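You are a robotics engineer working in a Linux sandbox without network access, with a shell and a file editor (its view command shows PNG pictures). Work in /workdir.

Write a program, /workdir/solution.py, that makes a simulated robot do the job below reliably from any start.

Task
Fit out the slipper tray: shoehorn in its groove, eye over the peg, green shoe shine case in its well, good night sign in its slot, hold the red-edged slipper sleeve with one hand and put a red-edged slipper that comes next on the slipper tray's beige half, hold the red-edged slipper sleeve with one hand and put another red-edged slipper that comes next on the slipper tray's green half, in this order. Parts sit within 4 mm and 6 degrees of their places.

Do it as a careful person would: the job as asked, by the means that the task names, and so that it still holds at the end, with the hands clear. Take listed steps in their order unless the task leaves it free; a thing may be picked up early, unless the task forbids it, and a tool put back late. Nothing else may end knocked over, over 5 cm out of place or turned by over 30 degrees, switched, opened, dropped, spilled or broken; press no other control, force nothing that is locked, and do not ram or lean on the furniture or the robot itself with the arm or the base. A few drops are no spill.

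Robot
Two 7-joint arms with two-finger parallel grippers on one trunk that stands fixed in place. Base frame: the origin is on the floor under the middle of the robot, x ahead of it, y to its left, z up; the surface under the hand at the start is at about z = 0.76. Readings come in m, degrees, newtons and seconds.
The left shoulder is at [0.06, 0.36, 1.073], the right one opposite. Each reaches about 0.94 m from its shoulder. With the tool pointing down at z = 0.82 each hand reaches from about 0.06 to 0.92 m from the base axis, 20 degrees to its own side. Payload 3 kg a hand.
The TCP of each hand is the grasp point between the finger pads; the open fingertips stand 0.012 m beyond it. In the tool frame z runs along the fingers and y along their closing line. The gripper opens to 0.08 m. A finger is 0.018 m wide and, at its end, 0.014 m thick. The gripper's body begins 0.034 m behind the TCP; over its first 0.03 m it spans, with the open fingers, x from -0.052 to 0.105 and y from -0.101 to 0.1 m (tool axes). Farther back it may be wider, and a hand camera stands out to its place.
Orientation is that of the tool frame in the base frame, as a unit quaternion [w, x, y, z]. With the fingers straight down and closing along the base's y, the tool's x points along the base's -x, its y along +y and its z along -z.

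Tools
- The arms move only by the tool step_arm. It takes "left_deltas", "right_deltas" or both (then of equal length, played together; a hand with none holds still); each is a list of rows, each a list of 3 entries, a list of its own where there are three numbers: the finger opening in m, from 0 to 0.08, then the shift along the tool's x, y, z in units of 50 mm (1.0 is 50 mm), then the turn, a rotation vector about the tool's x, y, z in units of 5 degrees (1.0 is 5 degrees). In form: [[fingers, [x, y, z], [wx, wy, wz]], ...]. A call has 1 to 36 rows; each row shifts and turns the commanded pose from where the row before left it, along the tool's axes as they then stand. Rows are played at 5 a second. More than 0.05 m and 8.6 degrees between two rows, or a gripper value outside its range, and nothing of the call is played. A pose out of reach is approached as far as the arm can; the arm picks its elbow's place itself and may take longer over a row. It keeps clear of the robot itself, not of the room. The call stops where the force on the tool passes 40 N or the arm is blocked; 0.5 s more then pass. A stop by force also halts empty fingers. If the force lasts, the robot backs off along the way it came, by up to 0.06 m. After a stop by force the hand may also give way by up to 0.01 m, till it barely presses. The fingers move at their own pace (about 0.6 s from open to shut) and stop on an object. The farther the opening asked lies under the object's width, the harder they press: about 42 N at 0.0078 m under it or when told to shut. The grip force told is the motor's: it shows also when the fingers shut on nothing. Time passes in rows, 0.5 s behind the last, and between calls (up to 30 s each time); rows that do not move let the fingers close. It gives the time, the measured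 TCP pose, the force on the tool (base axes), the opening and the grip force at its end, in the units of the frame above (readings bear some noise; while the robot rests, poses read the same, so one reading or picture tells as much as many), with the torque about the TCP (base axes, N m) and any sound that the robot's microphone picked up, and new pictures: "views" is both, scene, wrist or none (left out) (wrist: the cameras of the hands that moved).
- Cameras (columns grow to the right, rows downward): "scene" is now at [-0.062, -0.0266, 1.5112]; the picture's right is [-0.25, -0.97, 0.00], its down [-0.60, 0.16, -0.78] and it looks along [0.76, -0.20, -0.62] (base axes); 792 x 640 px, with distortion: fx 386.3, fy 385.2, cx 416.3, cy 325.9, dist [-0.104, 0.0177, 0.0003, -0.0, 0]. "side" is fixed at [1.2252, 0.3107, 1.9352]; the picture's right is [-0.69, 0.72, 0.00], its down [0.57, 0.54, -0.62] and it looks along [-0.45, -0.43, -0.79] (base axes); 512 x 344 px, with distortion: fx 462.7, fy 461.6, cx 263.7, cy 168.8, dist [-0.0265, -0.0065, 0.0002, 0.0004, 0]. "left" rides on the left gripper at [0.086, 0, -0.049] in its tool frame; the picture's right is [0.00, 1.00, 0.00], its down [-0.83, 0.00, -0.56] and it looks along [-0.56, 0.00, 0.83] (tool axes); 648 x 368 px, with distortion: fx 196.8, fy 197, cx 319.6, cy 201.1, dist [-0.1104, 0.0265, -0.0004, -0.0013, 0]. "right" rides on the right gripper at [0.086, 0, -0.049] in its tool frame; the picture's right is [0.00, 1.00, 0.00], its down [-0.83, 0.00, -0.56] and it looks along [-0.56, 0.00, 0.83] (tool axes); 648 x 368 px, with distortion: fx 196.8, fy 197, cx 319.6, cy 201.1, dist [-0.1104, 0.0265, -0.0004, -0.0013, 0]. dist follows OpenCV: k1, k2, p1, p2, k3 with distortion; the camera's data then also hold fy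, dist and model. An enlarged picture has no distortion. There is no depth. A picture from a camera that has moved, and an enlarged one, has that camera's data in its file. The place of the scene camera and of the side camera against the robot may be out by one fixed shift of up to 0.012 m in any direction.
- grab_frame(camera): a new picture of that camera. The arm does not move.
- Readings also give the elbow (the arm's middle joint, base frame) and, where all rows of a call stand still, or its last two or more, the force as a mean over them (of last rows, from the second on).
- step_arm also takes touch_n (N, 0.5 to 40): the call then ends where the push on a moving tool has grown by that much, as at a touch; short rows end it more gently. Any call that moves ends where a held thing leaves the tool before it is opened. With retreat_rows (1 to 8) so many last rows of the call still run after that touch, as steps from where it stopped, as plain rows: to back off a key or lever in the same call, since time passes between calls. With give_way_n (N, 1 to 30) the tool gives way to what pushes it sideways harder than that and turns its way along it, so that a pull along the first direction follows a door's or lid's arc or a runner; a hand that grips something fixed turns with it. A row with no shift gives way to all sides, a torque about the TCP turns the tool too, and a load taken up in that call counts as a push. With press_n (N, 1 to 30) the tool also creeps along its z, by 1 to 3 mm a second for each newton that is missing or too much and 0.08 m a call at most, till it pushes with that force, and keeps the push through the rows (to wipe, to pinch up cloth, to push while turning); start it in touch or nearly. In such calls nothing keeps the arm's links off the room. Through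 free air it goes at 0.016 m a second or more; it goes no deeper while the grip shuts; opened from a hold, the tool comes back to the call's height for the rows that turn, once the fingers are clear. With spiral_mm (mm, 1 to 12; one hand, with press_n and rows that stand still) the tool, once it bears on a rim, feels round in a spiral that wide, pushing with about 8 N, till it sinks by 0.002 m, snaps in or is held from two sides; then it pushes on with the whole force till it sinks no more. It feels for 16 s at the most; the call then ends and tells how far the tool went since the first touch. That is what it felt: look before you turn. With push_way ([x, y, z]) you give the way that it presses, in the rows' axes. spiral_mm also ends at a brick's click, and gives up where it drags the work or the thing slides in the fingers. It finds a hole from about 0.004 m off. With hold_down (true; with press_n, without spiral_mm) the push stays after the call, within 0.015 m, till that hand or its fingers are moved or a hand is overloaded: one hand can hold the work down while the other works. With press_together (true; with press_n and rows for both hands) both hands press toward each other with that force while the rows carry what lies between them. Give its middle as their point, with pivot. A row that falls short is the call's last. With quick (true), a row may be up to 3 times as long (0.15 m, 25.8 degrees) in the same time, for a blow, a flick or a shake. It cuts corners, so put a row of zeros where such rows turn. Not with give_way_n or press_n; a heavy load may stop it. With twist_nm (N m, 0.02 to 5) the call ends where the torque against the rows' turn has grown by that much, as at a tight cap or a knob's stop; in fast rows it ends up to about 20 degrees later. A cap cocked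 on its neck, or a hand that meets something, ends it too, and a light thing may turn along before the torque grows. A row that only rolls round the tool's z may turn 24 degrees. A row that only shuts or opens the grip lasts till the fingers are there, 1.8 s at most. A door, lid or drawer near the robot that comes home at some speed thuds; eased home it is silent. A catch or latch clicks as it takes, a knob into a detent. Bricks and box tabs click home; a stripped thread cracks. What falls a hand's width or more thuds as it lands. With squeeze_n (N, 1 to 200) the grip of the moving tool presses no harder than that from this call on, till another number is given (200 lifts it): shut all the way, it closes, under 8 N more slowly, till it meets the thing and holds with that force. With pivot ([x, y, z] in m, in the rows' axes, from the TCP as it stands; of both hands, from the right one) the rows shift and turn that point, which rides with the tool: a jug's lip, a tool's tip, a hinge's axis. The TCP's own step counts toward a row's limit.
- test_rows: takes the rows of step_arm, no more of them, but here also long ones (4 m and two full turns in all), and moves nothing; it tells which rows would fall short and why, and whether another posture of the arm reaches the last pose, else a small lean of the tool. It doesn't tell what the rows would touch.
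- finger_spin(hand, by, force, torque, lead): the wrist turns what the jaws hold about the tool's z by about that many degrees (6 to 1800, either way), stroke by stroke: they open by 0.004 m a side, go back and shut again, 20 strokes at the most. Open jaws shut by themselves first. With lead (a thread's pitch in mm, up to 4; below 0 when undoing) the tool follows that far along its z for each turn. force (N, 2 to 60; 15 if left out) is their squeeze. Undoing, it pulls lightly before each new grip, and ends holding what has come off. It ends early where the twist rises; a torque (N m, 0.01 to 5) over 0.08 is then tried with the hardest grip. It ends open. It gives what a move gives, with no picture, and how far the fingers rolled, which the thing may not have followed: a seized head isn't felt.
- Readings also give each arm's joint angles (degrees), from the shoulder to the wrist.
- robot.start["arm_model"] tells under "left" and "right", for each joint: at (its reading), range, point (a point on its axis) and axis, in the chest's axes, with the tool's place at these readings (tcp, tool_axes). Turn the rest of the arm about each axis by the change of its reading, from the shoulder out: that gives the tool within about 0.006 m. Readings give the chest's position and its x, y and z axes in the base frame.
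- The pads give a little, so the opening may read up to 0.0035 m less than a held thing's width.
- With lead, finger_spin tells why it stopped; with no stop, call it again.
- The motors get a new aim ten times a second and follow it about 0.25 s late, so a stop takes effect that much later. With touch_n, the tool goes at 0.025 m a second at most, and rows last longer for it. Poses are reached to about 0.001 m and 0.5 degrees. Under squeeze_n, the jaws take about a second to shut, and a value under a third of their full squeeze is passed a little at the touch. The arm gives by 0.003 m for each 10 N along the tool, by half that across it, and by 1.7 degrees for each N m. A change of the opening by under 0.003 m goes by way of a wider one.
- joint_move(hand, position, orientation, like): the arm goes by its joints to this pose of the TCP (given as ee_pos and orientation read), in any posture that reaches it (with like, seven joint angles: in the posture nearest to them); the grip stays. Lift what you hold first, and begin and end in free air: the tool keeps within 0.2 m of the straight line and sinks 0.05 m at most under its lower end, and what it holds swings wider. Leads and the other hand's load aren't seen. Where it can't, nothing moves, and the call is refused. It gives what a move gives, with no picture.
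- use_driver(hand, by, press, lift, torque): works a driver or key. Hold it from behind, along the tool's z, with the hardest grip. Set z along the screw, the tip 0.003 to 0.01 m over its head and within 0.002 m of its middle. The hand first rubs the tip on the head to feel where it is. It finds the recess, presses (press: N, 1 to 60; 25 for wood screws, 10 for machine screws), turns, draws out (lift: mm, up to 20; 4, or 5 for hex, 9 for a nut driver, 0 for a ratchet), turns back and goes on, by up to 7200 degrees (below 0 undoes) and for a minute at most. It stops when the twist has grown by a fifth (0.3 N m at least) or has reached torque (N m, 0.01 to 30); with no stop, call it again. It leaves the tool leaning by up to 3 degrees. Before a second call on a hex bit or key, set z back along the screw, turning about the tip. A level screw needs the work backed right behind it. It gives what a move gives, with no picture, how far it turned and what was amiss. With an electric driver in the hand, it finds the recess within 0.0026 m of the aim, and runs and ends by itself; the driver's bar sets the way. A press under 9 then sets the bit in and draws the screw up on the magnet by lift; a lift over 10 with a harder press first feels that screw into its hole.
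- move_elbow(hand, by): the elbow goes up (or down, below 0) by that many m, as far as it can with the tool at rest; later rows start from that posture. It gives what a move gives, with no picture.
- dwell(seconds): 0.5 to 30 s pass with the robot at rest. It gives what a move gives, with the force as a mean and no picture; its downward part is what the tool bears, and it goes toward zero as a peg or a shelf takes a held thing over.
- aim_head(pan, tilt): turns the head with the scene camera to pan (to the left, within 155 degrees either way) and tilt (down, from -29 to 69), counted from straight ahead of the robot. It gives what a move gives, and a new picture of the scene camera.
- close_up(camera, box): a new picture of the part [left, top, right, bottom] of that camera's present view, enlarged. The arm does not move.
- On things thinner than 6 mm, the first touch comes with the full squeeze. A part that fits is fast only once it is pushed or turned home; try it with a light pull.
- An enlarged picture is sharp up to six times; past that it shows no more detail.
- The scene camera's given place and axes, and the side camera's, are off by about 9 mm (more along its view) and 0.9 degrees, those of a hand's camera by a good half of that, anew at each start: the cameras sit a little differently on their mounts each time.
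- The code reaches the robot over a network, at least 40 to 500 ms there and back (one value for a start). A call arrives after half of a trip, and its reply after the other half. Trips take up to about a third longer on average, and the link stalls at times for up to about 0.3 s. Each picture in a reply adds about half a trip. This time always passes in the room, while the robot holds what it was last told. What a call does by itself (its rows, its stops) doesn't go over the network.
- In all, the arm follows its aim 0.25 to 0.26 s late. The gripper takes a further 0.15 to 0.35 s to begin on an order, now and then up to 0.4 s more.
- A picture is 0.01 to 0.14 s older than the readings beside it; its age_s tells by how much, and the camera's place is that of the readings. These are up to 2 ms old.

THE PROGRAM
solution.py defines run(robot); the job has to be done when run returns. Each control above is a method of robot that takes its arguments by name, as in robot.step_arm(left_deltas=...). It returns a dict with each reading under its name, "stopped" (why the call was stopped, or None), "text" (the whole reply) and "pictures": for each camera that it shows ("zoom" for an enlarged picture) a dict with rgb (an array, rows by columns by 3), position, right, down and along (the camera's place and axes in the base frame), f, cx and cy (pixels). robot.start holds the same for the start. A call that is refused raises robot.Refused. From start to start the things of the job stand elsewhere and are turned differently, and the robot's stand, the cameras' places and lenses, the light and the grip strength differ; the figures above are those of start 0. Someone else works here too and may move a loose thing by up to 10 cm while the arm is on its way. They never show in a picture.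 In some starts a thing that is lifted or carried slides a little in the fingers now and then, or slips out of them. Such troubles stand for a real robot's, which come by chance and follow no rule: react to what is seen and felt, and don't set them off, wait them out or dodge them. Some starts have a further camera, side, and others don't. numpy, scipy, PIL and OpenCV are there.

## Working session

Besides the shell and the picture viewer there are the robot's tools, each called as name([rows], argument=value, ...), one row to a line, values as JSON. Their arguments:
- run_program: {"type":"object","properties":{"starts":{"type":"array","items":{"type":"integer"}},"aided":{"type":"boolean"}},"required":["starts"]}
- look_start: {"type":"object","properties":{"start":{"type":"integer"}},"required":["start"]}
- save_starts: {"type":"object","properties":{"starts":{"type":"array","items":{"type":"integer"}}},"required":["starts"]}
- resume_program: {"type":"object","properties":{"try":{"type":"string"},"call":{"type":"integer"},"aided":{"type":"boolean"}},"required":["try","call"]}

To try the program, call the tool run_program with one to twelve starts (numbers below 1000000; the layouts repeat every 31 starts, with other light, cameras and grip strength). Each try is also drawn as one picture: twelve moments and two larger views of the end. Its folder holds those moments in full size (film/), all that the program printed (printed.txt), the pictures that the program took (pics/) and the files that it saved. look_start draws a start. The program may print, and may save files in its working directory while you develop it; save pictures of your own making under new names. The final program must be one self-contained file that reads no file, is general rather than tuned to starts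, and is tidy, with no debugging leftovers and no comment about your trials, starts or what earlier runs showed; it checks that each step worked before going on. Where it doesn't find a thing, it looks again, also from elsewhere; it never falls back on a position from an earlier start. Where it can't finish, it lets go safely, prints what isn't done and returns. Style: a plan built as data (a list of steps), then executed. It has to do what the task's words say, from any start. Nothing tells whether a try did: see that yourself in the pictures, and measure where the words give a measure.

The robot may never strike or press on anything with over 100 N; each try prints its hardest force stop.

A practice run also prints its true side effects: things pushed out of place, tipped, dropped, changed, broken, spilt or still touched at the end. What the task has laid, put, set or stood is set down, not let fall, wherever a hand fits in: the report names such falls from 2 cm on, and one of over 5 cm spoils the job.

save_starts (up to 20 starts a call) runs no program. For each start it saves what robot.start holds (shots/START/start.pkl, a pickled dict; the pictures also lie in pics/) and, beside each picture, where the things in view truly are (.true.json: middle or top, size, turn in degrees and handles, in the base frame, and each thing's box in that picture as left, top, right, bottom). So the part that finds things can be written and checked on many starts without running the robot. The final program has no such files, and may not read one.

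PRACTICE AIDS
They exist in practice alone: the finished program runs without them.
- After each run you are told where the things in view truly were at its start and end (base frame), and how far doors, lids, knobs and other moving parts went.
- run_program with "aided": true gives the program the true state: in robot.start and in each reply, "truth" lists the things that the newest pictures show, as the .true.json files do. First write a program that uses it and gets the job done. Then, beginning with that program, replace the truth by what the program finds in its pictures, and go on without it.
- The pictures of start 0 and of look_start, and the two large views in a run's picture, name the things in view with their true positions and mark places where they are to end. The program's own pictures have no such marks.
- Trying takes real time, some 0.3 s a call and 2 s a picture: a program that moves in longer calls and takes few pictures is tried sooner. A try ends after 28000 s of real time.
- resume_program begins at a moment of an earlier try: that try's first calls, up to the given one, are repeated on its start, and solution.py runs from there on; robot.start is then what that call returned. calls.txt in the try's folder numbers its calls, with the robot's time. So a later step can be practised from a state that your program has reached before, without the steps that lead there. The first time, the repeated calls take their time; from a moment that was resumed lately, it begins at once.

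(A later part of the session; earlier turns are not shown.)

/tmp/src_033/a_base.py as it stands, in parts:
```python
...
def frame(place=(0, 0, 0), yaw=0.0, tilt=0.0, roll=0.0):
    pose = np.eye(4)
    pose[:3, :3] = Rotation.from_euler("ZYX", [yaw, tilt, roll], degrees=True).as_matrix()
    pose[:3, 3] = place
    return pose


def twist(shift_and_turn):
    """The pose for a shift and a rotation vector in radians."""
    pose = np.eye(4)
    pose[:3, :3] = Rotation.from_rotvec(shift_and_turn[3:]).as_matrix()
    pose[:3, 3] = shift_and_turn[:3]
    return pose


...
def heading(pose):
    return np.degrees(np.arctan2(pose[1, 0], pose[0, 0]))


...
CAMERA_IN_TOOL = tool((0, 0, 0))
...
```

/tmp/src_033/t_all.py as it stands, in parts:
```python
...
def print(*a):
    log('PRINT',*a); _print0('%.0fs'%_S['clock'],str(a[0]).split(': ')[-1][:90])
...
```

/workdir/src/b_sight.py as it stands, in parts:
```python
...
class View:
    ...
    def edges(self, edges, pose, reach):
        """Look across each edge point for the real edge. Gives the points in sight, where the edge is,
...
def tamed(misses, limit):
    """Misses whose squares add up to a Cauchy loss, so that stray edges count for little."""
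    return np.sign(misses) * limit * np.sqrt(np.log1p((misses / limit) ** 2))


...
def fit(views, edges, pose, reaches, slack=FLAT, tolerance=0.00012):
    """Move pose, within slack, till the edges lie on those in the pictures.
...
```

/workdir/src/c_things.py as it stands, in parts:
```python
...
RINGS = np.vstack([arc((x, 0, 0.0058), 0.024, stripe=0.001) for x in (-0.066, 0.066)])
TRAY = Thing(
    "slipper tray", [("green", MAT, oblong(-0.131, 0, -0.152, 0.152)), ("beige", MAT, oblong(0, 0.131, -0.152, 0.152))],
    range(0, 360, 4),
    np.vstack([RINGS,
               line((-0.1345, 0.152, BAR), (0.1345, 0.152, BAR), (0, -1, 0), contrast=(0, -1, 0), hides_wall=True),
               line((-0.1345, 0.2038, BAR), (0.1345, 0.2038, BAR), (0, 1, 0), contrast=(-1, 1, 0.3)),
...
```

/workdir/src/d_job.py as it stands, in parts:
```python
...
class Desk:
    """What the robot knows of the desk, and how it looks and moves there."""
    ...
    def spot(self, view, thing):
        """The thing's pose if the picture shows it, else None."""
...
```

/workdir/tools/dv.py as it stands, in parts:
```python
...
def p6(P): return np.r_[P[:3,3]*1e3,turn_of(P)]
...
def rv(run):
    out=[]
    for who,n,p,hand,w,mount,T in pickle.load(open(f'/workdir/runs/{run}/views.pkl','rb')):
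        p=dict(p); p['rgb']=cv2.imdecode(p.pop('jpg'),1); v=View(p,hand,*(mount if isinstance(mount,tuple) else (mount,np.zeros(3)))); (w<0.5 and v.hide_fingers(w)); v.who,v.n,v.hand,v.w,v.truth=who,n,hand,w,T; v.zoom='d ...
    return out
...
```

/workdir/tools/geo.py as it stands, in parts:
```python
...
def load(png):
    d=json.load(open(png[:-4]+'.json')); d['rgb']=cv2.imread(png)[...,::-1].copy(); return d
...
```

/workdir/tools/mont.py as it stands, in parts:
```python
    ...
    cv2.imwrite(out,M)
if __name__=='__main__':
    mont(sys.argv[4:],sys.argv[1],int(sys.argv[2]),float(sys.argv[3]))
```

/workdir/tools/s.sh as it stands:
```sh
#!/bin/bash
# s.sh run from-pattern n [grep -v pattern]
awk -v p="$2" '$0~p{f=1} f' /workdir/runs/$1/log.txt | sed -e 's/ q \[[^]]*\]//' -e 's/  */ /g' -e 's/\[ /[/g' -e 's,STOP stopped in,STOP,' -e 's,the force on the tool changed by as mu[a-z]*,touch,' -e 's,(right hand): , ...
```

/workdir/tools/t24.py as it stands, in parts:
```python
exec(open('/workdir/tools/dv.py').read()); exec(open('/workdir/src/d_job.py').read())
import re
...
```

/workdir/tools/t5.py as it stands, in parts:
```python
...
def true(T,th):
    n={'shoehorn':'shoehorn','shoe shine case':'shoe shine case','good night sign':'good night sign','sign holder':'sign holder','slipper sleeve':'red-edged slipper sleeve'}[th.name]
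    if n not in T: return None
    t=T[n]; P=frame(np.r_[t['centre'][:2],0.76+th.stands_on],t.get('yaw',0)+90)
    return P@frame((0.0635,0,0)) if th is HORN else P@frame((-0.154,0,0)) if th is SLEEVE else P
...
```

run_program(starts=[0,9,2,16], aided=true)

```text
start 0: the program ran to its end; ended at 119 s after 64 calls; force stops 0; side effects: none; picture: runs/034_start0/film.png
truly, at the start (base frame, m): shoehorn middle [0.48, -0.258, 0.768], turned -5.0 degrees; shoe shine case middle [0.607, -0.334, 0.773], turned 150.0 degrees; good night sign middle [0.598, -0.147, 0.792], turned -112.0 degrees; red-edged slipper middle [0.59, 0.096, 0.773]; red-edged slipper sleeve middle [0.59, 0.074, 0.769]; slipper tray's beige half top [0.89, -0.324, 0.765], turned -90.0 degrees; red-edged slipper middle [0.59, 0.095, 0.764]; slipper tray's green half top [0.759, -0.324, 0.765], turned -90.0 degrees; coaster middle [0.76, 0.145, 0.763], turned -90.0 degrees; sign holder middle [0.598, -0.147, 0.767], turned -112.0 degrees; coaster middle [0.76, 0.27, 0.763], turned -90.0 degrees; sponge middle [0.755, -0.02, 0.776]
truly, at the end (base frame, m): shoehorn middle [0.48, -0.258, 0.768], turned -5.0 degrees; shoe shine case middle [0.607, -0.334, 0.773], turned 150.0 degrees; good night sign middle [0.933, -0.326, 0.792], turned -91.0 degrees; red-edged slipper middle [0.59, 0.096, 0.773]; red-edged slipper sleeve middle [0.59, 0.074, 0.769]; slipper tray's beige half top [0.854, -0.325, 0.765], turned -91.0 degrees; red-edged slipper middle [0.59, 0.095, 0.764]; slipper tray's green half top [0.723, -0.323, 0.765], turned -91.0 degrees; slipper tray middle [0.798, -0.3, 0.775], turned -91.0 degrees; night light middle [1.135, -0.36, 0.835], turned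 -90.0 degrees; water bottle middle [1.1, -0.52, 0.847], turned -110.0 degrees; lid middle [1.1, -0.52, 0.931], turned -110.0 degrees; water bottle middle [1.105, -0.59, 0.847], turned -95.0 degrees; lid middle [1.105, -0.59, 0.931], turned -95.0 degrees; sponge middle [0.755, -0.02, 0.776]; slipper sleeve middle [0.95, -0.679, 0.769]
DROP good night sign [0.885, -0.306, 0.827] -> ([0.862, -0.308, 0.767], -95.0, 90, [0.765, 0.77])
60s dropped
OK good night sign

start 9: the program ran to its end; ended at 462 s after 251 calls; force stops 0; side effects: none; picture: runs/034_start9/film.png
truly, at the start (base frame, m): shoehorn middle [0.51, -0.294, 0.768], turned 33.0 degrees; shoe shine case middle [0.618, -0.265, 0.773], turned 64.0 degrees; good night sign middle [0.617, -0.157, 0.792], turned -64.0 degrees; red-edged slipper middle [0.59, 0.095, 0.764]; red-edged slipper sleeve middle [0.59, 0.074, 0.769]; slipper tray's beige half top [0.89, -0.324, 0.765], turned -90.0 degrees; red-edged slipper middle [0.59, 0.096, 0.773]; slipper tray's green half top [0.759, -0.324, 0.765], turned -90.0 degrees; sign holder middle [0.617, -0.157, 0.767], turned -64.0 degrees; coaster middle [0.76, 0.145, 0.763], turned -90.0 degrees; sponge middle [0.755, -0.02, 0.776]; coaster middle [0.76, 0.27, 0.763], turned -90.0 degrees; slipper tray middle [0.834, -0.3, 0.775], turned -90.0 degrees; slipper sleeve middle [0.774, -0.659, 0.769]; grey-edged slipper middle [0.776, -0.68, 0.776]
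truly, at the end (base frame, m): shoehorn middle [0.51, -0.294, 0.768], turned 33.0 degrees; shoe shine case middle [0.618, -0.265, 0.773], turned 64.0 degrees; good night sign middle [0.721, -0.363, 0.767], turned 0.0 degrees; red-edged slipper middle [0.59, 0.095, 0.764]; red-edged slipper sleeve middle [0.59, 0.074, 0.769]; slipper tray's beige half top [0.854, -0.325, 0.765], turned -90.0 degrees; red-edged slipper middle [0.59, 0.096, 0.773]; slipper tray's green half top [0.723, -0.324, 0.765], turned -90.0 degrees; sponge middle [0.755, -0.02, 0.776]; sign holder middle [0.616, -0.153, 0.767], turned -64.0 degrees; coaster middle [0.76, 0.145, 0.763], turned -90.0 degrees; coaster middle [0.76, 0.27, 0.763], turned -90.0 degrees
DROP good night sign [0.684, -0.191, 0.828] -> ([0.673, -0.219, 0.77], -30.0, 88, [0.765, 0.776])
67s dropped
182s there is no way to grip the good night sign
250s there is no way to grip the good night sign
343s there is no way to grip the good night sign
459s there is no way to grip the good night sign
FAILED good night sign

start 2: the program ran to its end; ended at 266 s after 135 calls; force stops 0; side effects: none; picture: runs/034_start2/film.png
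truly, at the start (base frame, m): shoehorn middle [0.519, -0.161, 0.768], turned -175.0 degrees; shoe shine case middle [0.628, -0.274, 0.773], turned -114.0 degrees; good night sign middle [0.625, -0.091, 0.792], turned -75.0 degrees; red-edged slipper middle [0.59, 0.146, 0.773]; red-edged slipper sleeve middle [0.59, 0.124, 0.769]; slipper tray's beige half top [0.89, -0.274, 0.765], turned -90.0 degrees; red-edged slipper middle [0.59, 0.145, 0.764]; slipper tray's green half top [0.759, -0.274, 0.765], turned -90.0 degrees; sponge middle [0.755, 0.03, 0.776]; sign holder middle [0.625, -0.091, 0.767], turned -75.0 degrees; coaster middle [0.76, 0.195, 0.763], turned -90.0 degrees; coaster middle [0.76, 0.32, 0.763], turned -90.0 degrees
truly, at the end (base frame, m): shoehorn middle [0.519, -0.161, 0.768], turned -175.0 degrees; shoe shine case middle [0.625, -0.274, 0.773], turned -113.0 degrees; good night sign middle [0.859, -0.238, 0.792], turned -87.0 degrees; red-edged slipper middle [0.59, 0.146, 0.773]; red-edged slipper sleeve middle [0.59, 0.124, 0.769]; slipper tray's beige half top [0.86, -0.274, 0.765], turned -90.0 degrees; red-edged slipper middle [0.59, 0.145, 0.764]; slipper tray's green half top [0.729, -0.273, 0.765], turned -90.0 degrees; slipper tray middle [0.804, -0.249, 0.775], turned -90.0 degrees; sign holder middle [0.625, -0.091, 0.767], turned -75.0 degrees; sponge middle [0.755, 0.03, 0.776]; coaster middle [0.76, 0.32, 0.763], turned -90.0 degrees; lid middle [1.1, -0.47, 0.931], turned -110.0 degrees; slipper sleeve middle [0.774, -0.609, 0.769]
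91s the tray does not come within reach
118s out of reach
DROP good night sign [0.859, -0.238, 0.829] -> ([0.859, -0.238, 0.792], -87.0, 0, [0.765, 0.82])
152s dropped
194s the fallen sign is nowhere to be seen
263s the good night sign is nowhere to be seen
FAILED good night sign

start 16: the program ran to its end; ended at 445 s after 221 calls; force stops 0; side effects: none; picture: runs/034_start16/film.png
truly, at the start (base frame, m): shoehorn middle [0.525, -0.149, 0.768], turned -58.0 degrees; shoe shine case middle [0.64, -0.145, 0.773], turned -4.0 degrees; good night sign middle [0.647, 0.009, 0.792], turned -103.0 degrees; red-edged slipper middle [0.59, 0.245, 0.764]; red-edged slipper sleeve middle [0.59, 0.224, 0.769]; slipper tray's beige half top [0.89, -0.174, 0.765], turned -90.0 degrees; red-edged slipper middle [0.59, 0.246, 0.773]; slipper tray's green half top [0.759, -0.174, 0.765], turned -90.0 degrees; sign holder middle [0.647, 0.009, 0.767], turned -103.0 degrees; sponge middle [0.755, 0.13, 0.776]; coaster middle [0.76, 0.295, 0.763], turned -90.0 degrees; slipper tray middle [0.834, -0.15, 0.775], turned -90.0 degrees; coaster middle [0.76, 0.42, 0.763], turned -90.0 degrees
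truly, at the end (base frame, m): shoehorn middle [0.525, -0.149, 0.768], turned -58.0 degrees; shoe shine case middle [0.634, -0.145, 0.773], turned 0.0 degrees; good night sign middle [0.744, -0.238, 0.792], turned -170.0 degrees; red-edged slipper middle [0.59, 0.245, 0.764]; red-edged slipper sleeve middle [0.59, 0.224, 0.769]; slipper tray's beige half top [0.852, -0.174, 0.765], turned -90.0 degrees; red-edged slipper middle [0.59, 0.246, 0.773]; slipper tray's green half top [0.721, -0.173, 0.765], turned -90.0 degrees; slipper tray middle [0.795, -0.15, 0.775], turned -90.0 degrees; sign holder middle [0.634, 0.009, 0.767], turned -91.0 degrees; coaster middle [0.76, 0.42, 0.763], turned -90.0 degrees; slipper sleeve middle [0.774, -0.509, 0.769]; sponge middle [0.755, 0.13, 0.776]; coaster middle [0.76, 0.295, 0.763], turned -90.0 degrees
DROP good night sign [0.789, -0.092, 0.826] -> ([0.765, -0.094, 0.767], -90.0, 90, [0.765, 0.77])
68s dropped
108s the held thing left the tool; the commanded pose is now the measured one
207s there is no way to grip the good night sign
312s there is no way to grip the good night sign
443s there is no way to grip the good night sign
FAILED good night sign
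```

```bash
cd /workdir; W=170 tools/s.sh 034_start2 "== put the good" 75 'spot|lag'
```

```text
14.3 == put the good night sign in its slot
24.1 #12 move<_drop_move<travel r 2 [792.4 -241.8 824.3 178.9 12.1 -0.3] F [0.3, -0.5, 0.2] w80.0/0.1 g0/24 
24.1 fit fits #13 share 0.62 change [0.1 -0.7 -0.3 -0.1 -0. 0.1] at [824.7 -274.9 760.7 -0.1 -0. -0.8]
24.1 fit fits #13 share 0.55 change [0.1 -0.8 -0.3 -0.1 -0. 0.1] at [824.7 -275. 760.7 -0.1 -0. -0.8]
24.1 fit fits #13 share 0.55 change [0.1 -0.8 -0.3 -0.1 -0. 0.1] at [824.7 -275. 760.7 -0.1 -0. -0.8]
24.1 fit fits #13 share 0.39 change [0.9 0.1 0.2 -0. -0. 0.7] at [801.6 -275.8 761.2 -0. -0. -0.2]
24.1 fit fits #13 share 0.50 change [-10.6 -1.5 0.2 -0.1 -0. -2.7] at [826.1 -276.2 761.2 -0.1 -0. -0.5]
30.5 #14 move<_drop_move<travel r 22 [659.8 -197.9 1053.5 -0.1 22. -0.1] F [-0.4, -0.6, -0.6] w80.0/0.1 g0/24 
36.5 #16 move<_drop_move<travel r 22 [788.5 -242.1 826.3 179.6 11.8 -0.2] F [-0.3, -0.5, 0.8] w80.0/0.1 g0/24 
36.5 fit fits #17 share 0.61 change [-0.2 0. 0.1 -0.1 -0. -0.3] at [824.5 -274.7 761.1 -0.1 -0. -1. ]
36.5 fit fits #17 share 0.61 change [-0.2 0.1 0.1 -0.1 -0. -0.3] at [824.5 -274.7 761. -0.1 -0. -1. ]
36.5 fit fits #17 share 0.61 change [-0.2 0.1 0.1 -0.1 -0. -0.3] at [824.5 -274.7 761. -0.1 -0. -1. ]
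36.5 fit fits #17 share 0.42 change [1.7 1.5 0.4 -0. -0. 0.2] at [802.3 -274.9 761.4 -0. -0. -0.4]
36.5 fit fits #17 share 0.33 change [4. -0.7 0.1 -0. 0. 1.3] at [820.6 -277.6 761.1 -0. 0. -2.4]
42.4 #18 move<_drop_move<travel r 22 [661.2 -199.8 1055.4 -0.5 22.1 -0.1] F [-0.6, -0.6, 0.2] w80.0/0.1 g0/24 
48.5 #20 move<_drop_move<travel r 22 [789.6 -240.3 826.2 179.4 12.2 0.1] F [-0.4, -0.4, -0.7] w80.0/0.1 g0/24 
48.5 fit fits #21 share 0.56 change [-0.3 -0.3 -0.3 -0.1 -0. -0.1] at [824.4 -275.4 760.7 -0.1 -0. -0.9]
48.5 fit fits #21 share 0.55 change [-0.3 -0.4 -0.3 -0.1 -0. -0.1] at [824.4 -275.5 760.7 -0.1 -0. -0.9]
48.5 fit fits #21 share 0.55 change [-0.3 -0.4 -0.3 -0.1 -0. -0.1] at [824.4 -275.5 760.7 -0.1 -0. -0.9]
48.5 fit fits #21 share 0.39 change [1.3 0.8 0.1 -0. -0. 0.5] at [801.9 -276. 761. -0. -0. -0.3]
48.5 fit fits #21 share 0.50 change [-10.8 -0.9 0.1 -0.1 -0. -2.8] at [825.9 -276.6 761.1 -0.1 -0. -0.6]
54.6 #22 move<_drop_move<travel r 22 [662.6 -201.6 1055.4 -0.3 22.1 -0.2] F [0.2, -0.2, -0.6] w80.0/0.1 g0/24 
60.8 #24 move<_drop_move<travel r 22 [788.1 -241.2 825.9 179.2 12.1 0. ] F [0.3, -0.4, -0.4] w80.0/0.1 g0/24 
60.8 fit fits #25 share 0.55 change [0.9 0.2 -0.4 -0.1 -0. 0.1] at [824.3 -275.3 760.6 -0.1 -0. -0.9]
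60.8 fit fits #25 share 0.54 change [1. 0.1 -0.4 -0.1 -0. 0.1] at [824.4 -275.3 760.5 -0.1 -0. -0.9]
60.8 fit fits #25 share 0.54 change [1. 0.1 -0.4 -0.1 -0. 0.1] at [824.4 -275.3 760.5 -0.1 -0. -0.9]
60.8 fit fits #25 share 0.40 change [0.7 1. 0. -0. -0. 0.7] at [794.1 -276. 761. -0. -0. -0.3]
60.8 fit fits #25 share 0.48 change [-9.4 -0.5 0. -0. -0. -2.6] at [826. -276.5 761. -0. -0. -0.5]
66.8 #26 move<_drop_move<travel r 22 [661.9 -199.6 1054.3 0.1 22.3 0. ] F [-0.6, 0.4, -0.5] w80.0/0.1 g0/24 
72.7 #28 move<_drop_move<travel r 22 [791.5 -241.2 826.5 179.5 12.2 0.1] F [0.0, 1.4, -0.3] w80.0/0.1 g0/24 
72.7 fit fits #29 share 0.58 change [0.6 0.2 0.1 -0.1 -0. -0.2] at [824.7 -274.7 761.1 -0.1 -0. -0.9]
72.7 fit fits #29 share 0.58 change [0.6 0.3 0.2 -0.1 -0. -0.3] at [824.7 -274.7 761.1 -0.1 -0. -0.9]
72.7 fit fits #29 share 0.58 change [0.6 0.3 0.2 -0.1 -0. -0.3] at [824.7 -274.7 761.1 -0.1 -0. -0.9]
72.7 fit fits #29 share 0.43 change [2.9 -0.3 0.4 -0. 0. 0.4] at [801. -275. 761.4 -0. 0. -0.3]
72.7 fit fits #29 share 0.35 change [4.7 -0.4 0. -0. 0. 1.3] at [820.7 -277.5 761. -0. 0. -2.3]
78.8 #30 move<_drop_move<travel r 22 [659.7 -200.2 1055.3 -0.4 22.1 0.1] F [0.4, 0.3, 0.1] w80.0/0.1 g0/24 
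84.9 #32 move<_drop_move<travel r 22 [789.7 -242.4 826.3 179.5 11.9 -0. ] F [0.2, -0.3, -0.3] w80.0/0.1 g0/24 
84.9 fit fits #33 share 0.58 change [0.2 -0.6 -0.3 -0.1 -0. -0.2] at [824.7 -275.2 760.6 -0.1 -0. -0.9]
84.9 fit fits #33 share 0.55 change [0.2 -0.7 -0.3 -0.1 -0. -0.2] at [824.7 -275.3 760.7 -0.1 -0. -0.8]
84.9 fit fits #33 share 0.55 change [0.2 -0.7 -0.3 -0.1 -0. -0.2] at [824.7 -275.3 760.7 -0.1 -0. -0.8]
84.9 fit fits #33 share 0.39 change [1.5 0.5 0.2 -0. -0. 0.4] at [802. -275.9 761.1 -0. -0. -0.2]
84.9 fit fits #33 share 0.48 change [-10.2 -1.2 0.2 -0. -0. -2.9] at [826.4 -276.5 761.1 -0. -0. -0.5]
91.0 #34 move<_drop_move<travel r 22 [660.5 -199.8 1053.8 -0. 22.1 -0.1] F [0.0, -0.7, 0.1] w80.0/0.1 g0/24 
91.0 PRINT put the good night sign in its slot: the tray does not come within reach
92.7 #36 move<_drop_move<regroup r 1 [660.5 -199.8 1053.8 0.1 22.1 -0.1] F [-0.5, 1.2, 1.1] w80.0/0.1 g0/24 
95.6 #37 move<_drop_move<travel r 12 [627.8 -57.7 863.1 90. 24.9 -0.2] F [-0.1, 0.4, -0.2] w80.0/0.1 g0/24 
95.6 fit > #38 share 0.45 change [2.4 -5.5 -12.1 -9.7 16.1 -5.5] at [731.5 -95.6 768.8 -20. 5. 83.6]
95.6 fit > #38 share 0.42 change [0.9 -0.1 -7.4 -5.9 2. 0.5] at [725.9 -98.9 773.5 -3.1 6.2 -89.4]
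95.6 fit > #38 share 0.29 change [-4.3 0.9 0.8 2.4 -1.3 4.4] at [556.7 -10.2 761.8 3. 0.7 88.4]
95.6 fit > #38 share 0.65 change [-7. -6.3 -5.6 -2.2 -0.8 5.8] at [552.5 1.6 755.3 -2.3 1.2 -90.2]
95.6 fit > #38 share 0.35 change [2.8 -13. -13.4 -2.8 12.6 4.1] at [889.2 -98.6 767.5 -11.6 8.3 87.7]
95.6 fit > #38 share 0.23 change [4.5 -0.5 2.4 -0.1 2.1 5. ] at [875. -104.4 783.3 1.6 1.7 -90.9]
95.6 fit > #38 share 0.27 change [2.7 -11. -12.8 -1.1 14.2 -1.1] at [817. -97.3 768.1 -12. 10.2 88.4]
95.6 fit > #38 share 0.26 change [4.3 -12.9 7.3 6. 1. -2.4] at [793.1 -104.3 788.2 5.5 -3.9 -92.3]
95.6 fit > #38 share 0.32 change [-5.8 -6.6 2.2 -8.6 -1.1 -0.9] at [548.9 -9.1 763.1 -8.5 -1.5 5.1]
95.6 fit > #38 share 0.35 change [3.4 1. 4.2 0.2 -0.2 -6. ] at [550.7 -3.3 765.1 0.3 0.4 180. ]
95.6 fit > #38 share 0.43 change [0.4 -17.3 14.4 -1.6 -1.3 -0.8] at [422.6 -75. 775.3 -0.5 -2.1 71.2]
95.6 fit > #38 share 0.35 change [-0.5 13.2 8.8 2.1 -7.5 4.5] at [418.7 -73.6 769.7 -5.6 -7. -103.3]
99.8 #39 move<_drop_move<travel r 11 [790. -241.7 828.7 179.2 11.9 0. ] F [0.0, -0.4, -0.1] w80.0/0.1 g0/24 
99.8 fit fits #40 share 0.52 change [1.6 0.1 0.2 -0.1 -0. 0. ] at [824.9 -275.7 761.2 -0.1 -0. -0.9]
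99.8 fit fits #40 share 0.46 change [1.5 0.1 0.2 -0.1 -0. 0. ] at [824.9 -275.6 761.2 -0.1 -0. -1. ]
99.8 fit fits #40 share 0.47 change [-0.4 0.1 0.2 -0.1 -0. 0. ] at [824.9 -275.7 761.2 -0.1 -0. -1. ]
99.8 fit fits #40 share 0.44 change [1.1 -0.5 0.5 -0. 0. 0.8] at [812.5 -276.1 761.5 -0. 0. -0.1]
99.8 fit fits #40 share 0.48 change [-8.1 -1.9 0.5 -0. -0. -2.4] at [827.3 -276.1 761.5 -0. -0. -0.3]
105.8 #41 move<_drop_move<travel r 22 [660.7 -199.9 1055.8 -0.1 21.8 0.2] F [0.2, 0.4, -0.2] w80.0/0.1 g0/24 
111.7 #43 move<_drop_move<travel r 22 [790.5 -239.2 826.9 179.2 12.1 -0.2] F [0.2, 0.2, 0.2] w80.0/0.1 g0/25 
111.7 fit fits #44 share 0.76 change [-0.6 -0.9 -0. -0.1 -0. -0. ] at [824.5 -274.5 761. -0.1 -0. -1. ]
112.8 #45 move<_drop_move<draw_tray r 1 [789.9 -241. 785.6 178.9 11.9 -0.2] F [0.2, 0.7, 0.4] w80.0/0.1 g0/24 
114.6 #46 feel<draw_tray<fit_part r 5 [790.2 -240.2 778.8 178.9 11.9 -0.2] F [-0.1, -0.7, 0.2] w80.0/0.1 g0/24 STOP row 5 touch 
115.7 #47 press<draw_tray<fit_part r 3 [790.3 -240.2 778.8 179. 12.1 -0.1] F [-4.4, -1.5, 10.8] w80.0/0.1 g0/24 
117.3 #48 press<draw_tray<fit_part r 5 [760. -239.4 778.8 178.8 12.5 -0.2] F [4.6, 0.4, 9.4] w80.0/0.1 g0/24 
118.4 #49 move<_drop_move<nudge r 2 [757.7 -239. 850.5 178.9 12.1 -0.3] F [-0.4, -0.1, 0.8] w80.0/0.1 g0/24 
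118.4 PRINT put the good night sign in its slot: the right arm did not arrive: out of reach
119.2 #50 move<_drop_move<regroup r 1 [758.6 -239.2 851.3 178.9 11.9 -0.3] F [-0.1, 0.1, 0.4] w80.0/0.1 g0/24 
122.4 #51 move<_drop_move<travel r 13 [627. -60.3 866.5 89.8 25.2 -0. ] F [0.7, 0.1, 1.4] w80.0/0.1 g0/25 
```

```bash
cd /workdir; for r in runs/032* runs/033* runs/034*; do grep -A1 'press<draw_tray' $r/log.txt | grep -B1 'nudge' | grep -oE 'r [0-9]+ \[ *[-0-9. ]+' | awk -v r=$r '{gsub(/\[/,""); z[NR]=$5} END{if(NR) printf "%s %.1f; ", substr(r,6), z[2]-z[1]}'; done; echo; for r in runs/032* runs/033* runs/034*; do echo -n "$(basename $r) "; grep -m1 -A1 'fit fits' $r/log.txt | head -1| sed 's/  */ /g' | cut -c16-130; done; W=200 tools/s.sh 034_start2 "== find the sl" 22; ls runs/034_start2 | head -20
```

```text
032_start31 76.6; 032_start33 77.1; 032_start34 75.5; 032_start38 77.0; 032_start42 76.7; 032_start44 77.0; 032_start47 75.1; 032_start49 77.2; 032_start51 76.0; 032_start52 77.1; 032_start56 77.5; 032_start59 77.5; 033_start0 74.3; 033_start11 75.2; 033_start16 75.5; 033_start18 74.6; 033_start2 74.9; 033_start3 76.2; 033_start5 74.2; 033_start9 75.3; 034_start0 74.8; 034_start16 74.8; 034_start2 71.7; 034_start9 75.2; 
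032_start31 #13 share 0.94 change [ 0. 0.1 0. -0. 0. -0. ] at [ 824.8 -324.1 759.5 -0. 0. 0. ]
032_start33 #13 share 0.93 change [ 0. -0.3 0.1 -0.1 0. 0. ] at [ 824.9 -274.5 760.4 -0.1 0. -0. ]
032_start34 #13 share 0.93 change [ 0.3 0.1 0. -0. 0. -0. ] at [ 825.5 -174.1 759.8 -0. 0. -0.1]
032_start38 #13 share 0.92 change [-0.2 -0. 0.1 -0. -0. -0. ] at [ 825.1 -174.2 759.8 -0. -0. 0. ]
032_start42 #13 share 0.94 change [ 0. -0. 0.1 -0. -0. 0. ] at [ 825.1 -324.1 760.4 -0. -0. 0.1]
032_start44 #13 share 0.94 change [-0.1 -0. 0. -0. -0. 0. ] at [ 825.2 -324.2 759.7 -0. -0. -0.1]
032_start47 #13 share 0.91 change [ 0.1 0.3 -0. 0.1 0. -0.1] at [ 825.1 -174. 759.7 0.1 0. 0. ]
032_start49 #13 share 0.96 change [ 0.2 -0.2 0.3 -0. 0. 0. ] at [ 824.9 -274.3 760.7 -0. 0. -0. ]
032_start51 #13 share 0.91 change [ 0.2 0. 0.3 0. 0. -0.1] at [ 825. -173.9 760. 0. 0. 0.2]
032_start52 #13 share 0.94 change [-0.2 -0.2 -0. -0.1 -0.1 0. ] at [ 825.1 -274.6 759.7 -0.1 -0.1 -0. ]
032_start56 #13 share 0.85 change [ 0.1 -0.3 -0. -0.1 -0. 0.1] at [ 825.3 -324.8 759.9 -0.1 -0. 0.1]
032_start59 #13 share 0.93 change [-0. 0.2 0.2 -0. -0. 0. ] at [ 824.9 -174.1 760. -0. -0. 0. ]
033_start0 #13 share 0.93 change [ 0.2 -0.4 0.4 -0.1 0. 0.1] at [ 824.9 -325.1 760.8 -0.1 0. 0. ]
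033_start11 #13 share 0.94 change [-0.1 -0.5 0.3 -0.1 -0. -0. ] at [ 825.1 -324.8 760.6 -0.1 -0. 0.1]
033_start16 #13 share 0.93 change [-0.1 -0. 0.1 -0. 0.1 -0. ] at [ 824.7 -174.1 759.4 -0. 0.1 0.1]
033_start18 #13 share 0.93 change [-0.1 -0.2 -0.1 -0. -0. 0. ] at [ 825. -273.9 760.2 -0. -0. 0. ]
033_start2 #13 share 0.95 change [-0.6 0. 0. -0. -0. 0. ] at [ 824.5 -274. 759.7 -0. -0. -0.2]
033_start3 #13 share 0.75 change [ 0.3 -0.1 0.2 -0.1 0. -0.1] at [ 824.5 -174.7 760.4 -0.1 0. -0.3]
033_start5 #13 share 0.94 change [ 0.1 0.2 0.1 0. -0. -0. ] at [ 825.2 -174.2 760.7 0. -0. 0.1]
033_start9 #13 share 0.93 change [-0.1 -0.1 -0.1 0. 0. 0. ] at [ 825. -324.1 759.7 0. 0. -0.1]
034_start0 #13 share 0.93 change [ 0.1 -0.5 0.3 -0.1 0. 0.1] at [ 825. -325. 760.7 -0.1 0. 0.1]
034_start16 #13 share 0.91 change [ 0.1 0. 0.2 0. 0. -0.1] at [ 824.8 -174.2 759.4 0. 0. 0. ]
034_start2 #13 share 0.62 change [ 0.1 -0.7 -0.3 -0.1 -0. 0.1] at [ 824.7 -274.9 760.7 -0.1 -0. -0.8]
034_start9 #13 share 0.93 change [-0.1 -0.2 -0.1 -0. 0. -0. ] at [ 825. -324.2 759.7 -0. 0. -0.1]
0.0 == find the slipper tray
2.3 #1 move<_drop_move<calibrate l 8 [499.1 469.2 1080.5 0. 0. -0.1] F [-0.4, 0.4, 0.1] w80.0/80.0 g0/0 
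4.1 #2 move<_drop_move<travel r 6 [661.1 -203.3 1054.9 -0.3 22. -0.3] F [0.3, -0.1, 0.8] w80.0/80.0 g0/0 
4.1 spot slipper tray [839.9 -265.1 760. 0. 0. 0.4]
6.7 #4 move<_drop_move<travel r 6 [777.1 -265.7 908.9 0. 0.1 0. ] F [-0.1, 1.5, -0.1] w80.0/80.0 g0/0 
10.0 #6 move<_drop_move<travel r 13 [824.5 -290.2 924.8 90.2 9.8 0.3] F [0.0, 0.4, 0.0] w80.0/80.0 g0/0 
12.2 #8 move<_drop_move<travel r 8 [781.9 -219.5 883.9 135. 42.3 -0.3] F [0.1, 0.4, -0.3] w80.0/80.0 g0/0 
14.3 #10 move<_drop_move<travel r 7 [797.7 -265.3 875.8 180.2 26.1 0.2] F [0.0, -0.1, 0.6] w80.0/80.0 g0/0 
14.3 spot slipper tray [839.9 -265.1 760. 0. 0. 0.4]
14.3 spot slipper tray [817.6 -282.7 760.2 -0. -0.1 0.3]
14.3 spot slipper tray [814.8 -277.2 760.1 0.1 0. -0.5]
14.3 spot slipper tray [830.3 -285.7 760. 0. -0. 0.5]
14.3 spot slipper tray [833.1 -288.4 760.1 -0. -0. 0.7]
14.3 spot shoehorn [525.2 -220.1 761. 0. -0. -85.4]
14.3 spot shoe shine case [627.9 -271.1 761. 0. -0. 154.3]
14.3 spot good night sign [627.2 -87.8 765.8 0. -0. 14.1]
14.3 spot slipper sleeve [593.5 -29. 761. 0. -0. 89.3]
14.3 == find the shoehorn, the case, the sign and the sleeve
14.3 == put the good night sign in its slot
24.1 #12 move<_drop_move<travel r 2 [792.4 -241.8 824.3 178.9 12.1 -0.3] F [0.3, -0.5, 0.2] w80.0/0.1 g0/24 
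24.1 fit fits #13 share 0.62 change [0.1 -0.7 -0.3 -0.1 -0. 0.1] at [824.7 -274.9 760.7 -0.1 -0. -0.8]
24.1 fit fits #13 share 0.55 change [0.1 -0.8 -0.3 -0.1 -0. 0.1] at [824.7 -275. 760.7 -0.1 -0. -0.8]
calls.txt
film
film.png
log.txt
pics
printed.txt
solution.py
v013_0.jpg
v017_0.jpg
v021_0.jpg
v025_0.jpg
v029_0.jpg
v033_0.jpg
v038_0.jpg
v040_0.jpg
v044_0.jpg
v052_0.jpg
v054_0.jpg
v060_0.jpg
v060_1.jpg
```

```bash
cd /workdir; cat > tools/t25.py <<'E'
exec(open('/workdir/tools/dv.py').read()); exec(open('/workdir/src/d_job.py').read())
def prep(run):
    V=[v for v in rv(run) if not v.zoom][:5]
    D=Desk.__new__(Desk); D.table=0.76; D.in_tray=set(); D.places={}
    tray=D.spot(V[0],TRAY); S={}
    for view in V:
        pose=D.spot(view,TRAY)
        if pose is not None:
            pose,_=fit([view],RINGS,pose,(0.009,0.005,0.002),(0.02,0.02,0.01,0.02,0.02,0.1)); S[view]=view.edges(RINGS,pose,0.0015)
    return tray,S
slack=np.array([0.01,0.01,0.01,0.02,0.02,0.02,0.05,0.05,0.02,0.001,0.001,0.2])
def solve(tray,S,slack=slack,w=1):
    def misses(change):
        for view in S: view.mount=twist((change*slack)[:6])
        pose=tray@twist((change*slack)[6:])
        return [view.misses(seen,pose)[seen[4]] for view,seen in S.items()]
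    r=least_squares(lambda c:np.r_[np.concatenate(misses(c)),w*c],np.zeros(12),loss='soft_l1'); c=r.x
    return twist((c*slack)[:6]),tray@twist((c*slack)[6:]),misses(c),r
if __name__=='__main__':
  for run in sys.argv[1:]:
    tray,S=prep(run); M,T,m,r=solve(tray,S)
    print(run,'mount',p6(M),'tray',p6(T),'nfev',r.nfev,r.status); print('   n',[len(x) for x in m],'rms',np.array([np.sqrt((x**2).mean()) for x in m]),'age',[v.picture.get('age_s') for v in S])
    sd=np.sqrt(np.diag(inv(r.jac.T@r.jac)))*slack; print('   sd',sd[:3]*1e3,np.degrees(sd[3:6]),sd[6:9]*1e3,np.degrees(sd[11]))
    for v in S:
        M,T,m,r=solve(tray,{k:x for k,x in S.items() if k is not v}); print('     without',v.n,p6(M),p6(T)[[2,5]],'%.2f'%np.sqrt((np.concatenate(m)**2).mean()))
E
python3 tools/t25.py 034_start2 033_start2 033_start3
```

```text
034_start2 mount [-1.58  0.15 12.24  0.32 -0.01  1.2 ] tray [ 823.21 -274.28  761.25    0.01    0.08   -0.83] nfev 22 2
   n [72, 44, 72, 45, 44] rms [ 0.53 10.5   0.62 24.46  1.07] age [0.11, 0.134, 0.128, 0.118, 0.118]
   sd [0.3  0.19 0.29] [0.04 0.08 0.12] [0.09 0.04 0.26] 0.10441074118659048
     without 3 [-5.81 -0.39 11.33  0.01  1.08 -1.49] [762.05   2.16] 11.94
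     without 5 [-1.38  0.05 12.12  0.32 -0.11  1.  ] [761.2   -0.61] 10.75
     without 7 [-4.13  0.09 11.34  0.22  0.57  1.88] [761.82  -0.85] 11.57
     without 9 [-0.97  0.26 12.31  0.35 -0.15  1.06] [761.23  -0.85] 4.62
     without 11 [-3.05 -0.04 11.16  0.24  0.45  1.95] [762.15  -1.55] 11.38
033_start2 mount [-1.12 -1.03 13.78  0.14 -0.23  0.49] tray [ 823.92 -274.48  759.94    0.02   -0.07   -0.17] nfev 14 2
   n [72, 72, 72, 45, 44] rms [ 0.64  0.51  0.53  0.8  24.24] age [0.113, 0.135, 0.106, 0.106, 0.116]
   sd [0.23 0.18 0.25] [0.04 0.06 0.08] [0.07 0.04 0.21] 0.07111067172808982
     without 3 [-2.22 -0.65 13.47  0.2   0.06 -0.25] [760.16   0.63] 10.48
     without 5 [-1.19 -1.31 13.72  0.1  -0.27  0.32] [759.88   0.06] 10.40
     without 7 [-2.01 -1.37 13.84  0.05 -0.02  0.76] [759.79  -0.22] 10.23
     without 9 [-1.18 -0.89 13.5   0.13 -0.2   0.55] [760.35  -0.23] 10.02
     without 11 [-1.01 -0.8  13.36  0.19 -0.22  0.51] [760.12  -0.27] 0.57
033_start3 mount [-2.32 -0.6   7.03 -0.15  0.36  0.29] tray [ 823.72 -173.73  760.28   -0.01    0.06   -0.16] nfev 19 2
   n [72, 72, 72, 72, 72] rms [0.42 0.47 0.67 0.42 0.34] age [0.033, 0.046, 0.04, 0.017, 0.02]
   sd [0.21 0.16 0.16] [0.03 0.06 0.08] [0.05 0.04 0.15] 0.0742123026357355
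     without 3 [-2.14 -0.16  7.16 -0.02  0.31  0.37] [760.18  -0.26] 0.46
     without 5 [-2.28 -0.53  7.08 -0.13  0.37  0.38] [760.26  -0.26] 0.43
     without 7 [-2.2  -0.44  6.68 -0.13  0.31  0.18] [760.67  -0.05] 0.37
     without 9 [-2.11 -1.14  7.61 -0.22  0.3   0.19] [759.66  -0.09] 0.45
     without 11 [-2.5  -0.95  7.35 -0.2   0.36  0.27] [759.93  -0.15] 0.47
```

```bash
cd /workdir; cat > tools/t26.py <<'E'
exec(open('/workdir/tools/t25.py').read().split("if __name__")[0])
from multiprocessing import Pool
def one(run):
    tray,S=prep(run); M0,T0,m,r=solve(tray,S); c=r.x
    def misses(change):
        for view in S: view.mount=twist((change*slack)[:6])
        pose=tray@twist((change*slack)[6:])
        return np.concatenate([view.misses(seen,pose) for view,seen in S.items()])
    out='%s %5.2f %6.1f n%3d |'%(run,heading(T0),T0[2,3]*1e3,sum(map(len,m)))
    misses(c)
    for reach in (0.003,0.0015):
        pose=tray@twist((c*slack)[6:])
        for v in S: S[v]=v.edges(RINGS,pose,reach)
        c=least_squares(lambda c:np.r_[tamed(misses(c),2),c],c).x; mm=misses(c); T=tray@twist((c*slack)[6:])
        out+=' %5.2f %6.1f share %.2f of %d |'%(heading(T),T[2,3]*1e3,(abs(mm)<2.5).mean(),len(mm))
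    return out
runs=sorted(os.path.basename(p) for p in glob.glob('/workdir/runs/03[234]*'))
with Pool(4) as p: print('\n'.join(p.map(one,runs)))
E
nproc; time OMP_NUM_THREADS=1 python3 tools/t26.py
```

```text
2
032_start31  0.04  760.0 n350 |  0.04  760.0 share 1.00 of 350 |  0.04  760.0 share 1.00 of 350 |
032_start33 -0.07  760.3 n360 | -0.07  760.3 share 1.00 of 360 | -0.07  760.3 share 1.00 of 360 |
032_start34 -0.05  760.0 n360 | -0.05  760.0 share 1.00 of 360 | -0.05  760.0 share 1.00 of 360 |
032_start38 -0.00  760.2 n360 | -0.01  760.2 share 1.00 of 360 | -0.00  760.2 share 1.00 of 360 |
032_start42  0.03  760.6 n360 |  0.02  760.6 share 1.00 of 360 |  0.03  760.6 share 1.00 of 360 |
032_start44 -0.06  759.8 n360 | -0.06  759.8 share 1.00 of 360 | -0.06  759.8 share 1.00 of 360 |
032_start47  0.17  760.0 n304 | -0.01  760.2 share 1.00 of 360 | -0.01  760.2 share 1.00 of 360 |
032_start49 -0.06  760.4 n360 | -0.07  760.4 share 1.00 of 360 | -0.06  760.4 share 1.00 of 360 |
032_start51  0.27  760.1 n360 |  0.26  760.1 share 1.00 of 360 |  0.27  760.1 share 1.00 of 360 |
032_start52 -0.08  759.8 n360 | -0.07  759.8 share 1.00 of 360 | -0.07  759.8 share 1.00 of 360 |
032_start56 -0.03  760.1 n356 | -0.04  760.1 share 1.00 of 356 | -0.03  760.1 share 1.00 of 356 |
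032_start59 -0.00  760.1 n257 | -0.01  759.7 share 1.00 of 288 | -0.01  759.7 share 1.00 of 288 |
033_start0 -0.06  760.5 n353 | -0.06  760.5 share 1.00 of 353 | -0.06  760.5 share 1.00 of 353 |
033_start11  0.06  760.4 n350 |  0.06  760.4 share 1.00 of 350 |  0.05  760.4 share 1.00 of 350 |
033_start16  0.11  759.6 n360 |  0.11  759.6 share 1.00 of 360 |  0.11  759.6 share 1.00 of 360 |
033_start18 -0.02  760.4 n360 | -0.01  760.4 share 1.00 of 360 | -0.02  760.4 share 1.00 of 360 |
033_start2 -0.17  759.9 n305 | -0.12  759.8 share 1.00 of 357 | -0.12  759.8 share 1.00 of 360 |
033_start3 -0.16  760.3 n360 | -0.15  760.3 share 1.00 of 360 | -0.15  760.3 share 1.00 of 360 |
033_start5  0.09  761.1 n360 |  0.09  761.1 share 1.00 of 360 |  0.09  761.1 share 1.00 of 360 |
033_start9 -0.11  760.2 n353 | -0.12  760.2 share 1.00 of 353 | -0.11  760.2 share 1.00 of 353 |
034_start0  0.01  760.5 n351 |  0.01  760.4 share 1.00 of 351 |  0.01  760.4 share 1.00 of 351 |
034_start16  0.11  759.4 n360 |  0.12  759.4 share 1.00 of 360 |  0.12  759.4 share 1.00 of 360 |
034_start2 -0.83  761.3 n277 | -0.55  760.3 share 1.00 of 356 | -0.54  760.3 share 1.00 of 356 |
034_start9 -0.12  759.9 n356 | -0.12  759.9 share 1.00 of 357 | -0.12  759.9 share 1.00 of 357 |
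real	1m20.953s
user	2m37.145s
sys	0m1.783s
```

```bash
cd /workdir; cat > tools/t27.py <<'E'
exec(open('/workdir/tools/t25.py').read().split("if __name__")[0])
for run in sys.argv[1:]:
    tray,S=prep(run); M,T,m,r=solve(tray,S)
    for k in range(2):
        for v in S: v.mount=M; S[v]=v.edges(RINGS,T,0.003)
        M,T,m,r=solve(tray,S)
    print(run,'mount',p6(M),'tray',p6(T),'rms',np.array([np.sqrt((x**2).mean()) for x in m]))
    T0=frame((0.825+0*T[0,3],T[1,3],0.76))
    for v in S:
        v.mount=M; P,sh=fit([v],RINGS,T,(0.002,0.001),(0.02,0.02,0.01,0.0001,0.0001,0.1)); P2,sh2=fit([v],TRAY.edges,T,(0.002,0.001),(0.02,0.02,0.01,0.0001,0.0001,0.1))
        M1,T1,m,r=solve(tray,{k:x for k,x in S.items() if k is not v}); print('  view',v.n,'rings',p6(P)[[0,1,2,5]],'all %.2f'%sh2,p6(P2)[[0,1,2,5]],'| without',p6(M1),p6(T1)[[2,5]],'%.2f'%np.sqrt((np.concatenate(m)**2).mean()), 'given-hand',p6(inv(v.hand@CAMERA_IN_TOOL)@v.given)[3:])
E
python3 tools/t27.py 034_start2 033_start2 032_start51; grep -m2 -i 'tray' runs/034_start2/log.txt | head -3; python3 - <<'E'
import json,glob
for f in sorted(glob.glob('/workdir/shots/2/pics/*scene*.true.json'))[:1]:
    print([ (t['name'],t.get('centre'),t.get('yaw'),t.get('corners')) for t in (lambda j:j if isinstance(j,list) else j.get('things',j))(json.load(open(f))) if 'tray' in t['name']])
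E
```

```text
034_start2 mount [-0.5  -0.07 13.19  0.36 -0.32  0.76] tray [ 823.49 -274.27  760.34    0.01   -0.01   -0.54] rms [0.52 0.44 0.53 0.51 0.34]
  view 3 rings [ 824.14 -274.47  759.39   -0.48] all 1.00 [ 823.57 -274.16  760.07   -0.45] | without [-0.6  -0.38 13.11  0.27 -0.29  0.56] [760.44  -0.34] 0.44 given-hand [-0.08 -0.04  0.08]
  view 5 rings [ 823.6  -274.27  760.05   -0.49] all 0.96 [ 823.54 -274.17  760.12   -0.48] | without [-0.92 -0.07 13.18  0.35 -0.22  0.85] [760.4   -0.64] 0.47 given-hand [-0.13 -0.    0.1 ]
  view 7 rings [ 823.55 -274.08  760.03   -0.56] all 0.97 [ 823.6  -274.34  760.06   -0.53] | without [-0.23  0.03 13.29  0.39 -0.4   0.66] [760.29  -0.46] 0.44 given-hand [-0.04 -0.13  0.06]
  view 9 rings [ 823.32 -274.31  760.62   -0.58] all 0.99 [ 823.36 -274.33  760.61   -0.53] | without [-0.39 -0.24 13.53  0.36 -0.35  0.7 ] [759.89  -0.47] 0.43 given-hand [ 0.04 -0.05  0.15]
  view 11 rings [ 823.53 -274.22  760.4    -0.55] all 0.93 [ 823.61 -274.26  760.56   -0.5 ] | without [-0.77 -0.24 13.21  0.33 -0.26  0.84] [760.28  -0.61] 0.48 given-hand [0.01 0.03 0.17]
033_start2 mount [-0.58 -0.7  13.88  0.22 -0.35  0.33] tray [ 823.93 -274.39  759.81    0.02   -0.04   -0.12] rms [0.65 0.48 0.47 0.55 0.38]
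  view 3 rings [ 825.11 -274.81  757.82   -0.11] all 1.00 [ 824.64 -274.51  758.41   -0.02] | without [-0.57 -0.42 13.86  0.3  -0.35  0.39] [759.81  -0.18] 0.46 given-hand [-0.07 -0.02  0.09]
  view 5 rings [ 823.95 -274.49  759.77   -0.17] all 0.92 [ 824.02 -274.94  759.58   -0.12] | without [-1.8  -0.64 13.95  0.19 -0.06  0.54] [759.75  -0.31] 0.47 given-hand [-0.15 -0.09  0.03]
  view 7 rings [ 823.94 -274.17  759.47   -0.09] all 0.97 [ 823.97 -274.16  759.47   -0.1 ] | without [-0.32 -0.73 14.17  0.23 -0.42  0.25] [759.61  -0.06] 0.51 given-hand [ 0.03 -0.13  0.04]
  view 9 rings [ 823.73 -274.43  760.05   -0.11] all 0.98 [ 823.72 -274.37  760.07   -0.12] | without [-0.81 -0.29 12.97  0.24 -0.26  0.47] [760.7   -0.25] 0.47 given-hand [-0.01 -0.08  0.11]
  view 11 rings [ 824.03 -274.34  759.87   -0.12] all 0.96 [ 824.   -274.29  760.02   -0.14] | without [-0.98 -1.05 13.73  0.16 -0.24  0.5 ] [759.93  -0.28] 0.47 given-hand [ 0.1  -0.04  0.15]
032_start51 mount [ 2.   -1.52 -4.57 -0.58 -0.13 -0.07] tray [ 825.73 -175.18  760.08   -0.01    0.02    0.26] rms [0.62 0.49 0.35 0.48 0.38]
  view 3 rings [ 826.58 -175.11  758.42    0.24] all 1.00 [ 825.88 -175.2   759.8     0.28] | without [ 2.69 -1.13 -4.33 -0.48 -0.31  0.44] [759.91  -0.26] 0.38 given-hand [ 0.03 -0.07 -0.02]
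  view 5 rings [ 825.7  -175.23  760.25    0.21] all 0.95 [ 825.93 -175.48  760.01    0.35] | without [ 1.64 -1.35 -4.41 -0.56 -0.06 -0.03] [759.9    0.25] 0.44 given-hand [ 0.01  0.03 -0.  ]
  view 7 rings [ 825.77 -175.18  760.03    0.27] all 0.96 [ 825.73 -175.16  760.07    0.27] | without [ 2.08 -1.46 -4.66 -0.58 -0.16 -0.12] [760.19   0.31] 0.50 given-hand [-0.05 -0.03 -0.  ]
  view 9 rings [ 825.6  -175.26  759.9     0.28] all 0.97 [ 825.57 -175.29  759.75    0.29] | without [ 2.03 -1.42 -4.81 -0.59 -0.13 -0.07] [760.4    0.25] 0.44 given-hand [-0.02  0.04 -0.11]
  view 11 rings [ 825.81 -175.1   760.2     0.27] all 0.97 [ 825.8  -175.17  760.04    0.28] | without [ 1.57 -1.71 -4.58 -0.6  -0.05  0.06] [759.91   0.14] 0.43 given-hand [ 0.01 -0.04 -0.02]
   0.0 == find the slipper tray
   4.1     spot slipper tray [ 839.9 -265.1  760.     0.     0.     0.4]
[("slipper tray's beige half", None, -90.0, None), ("slipper tray's green half", None, -90.0, None)]
```

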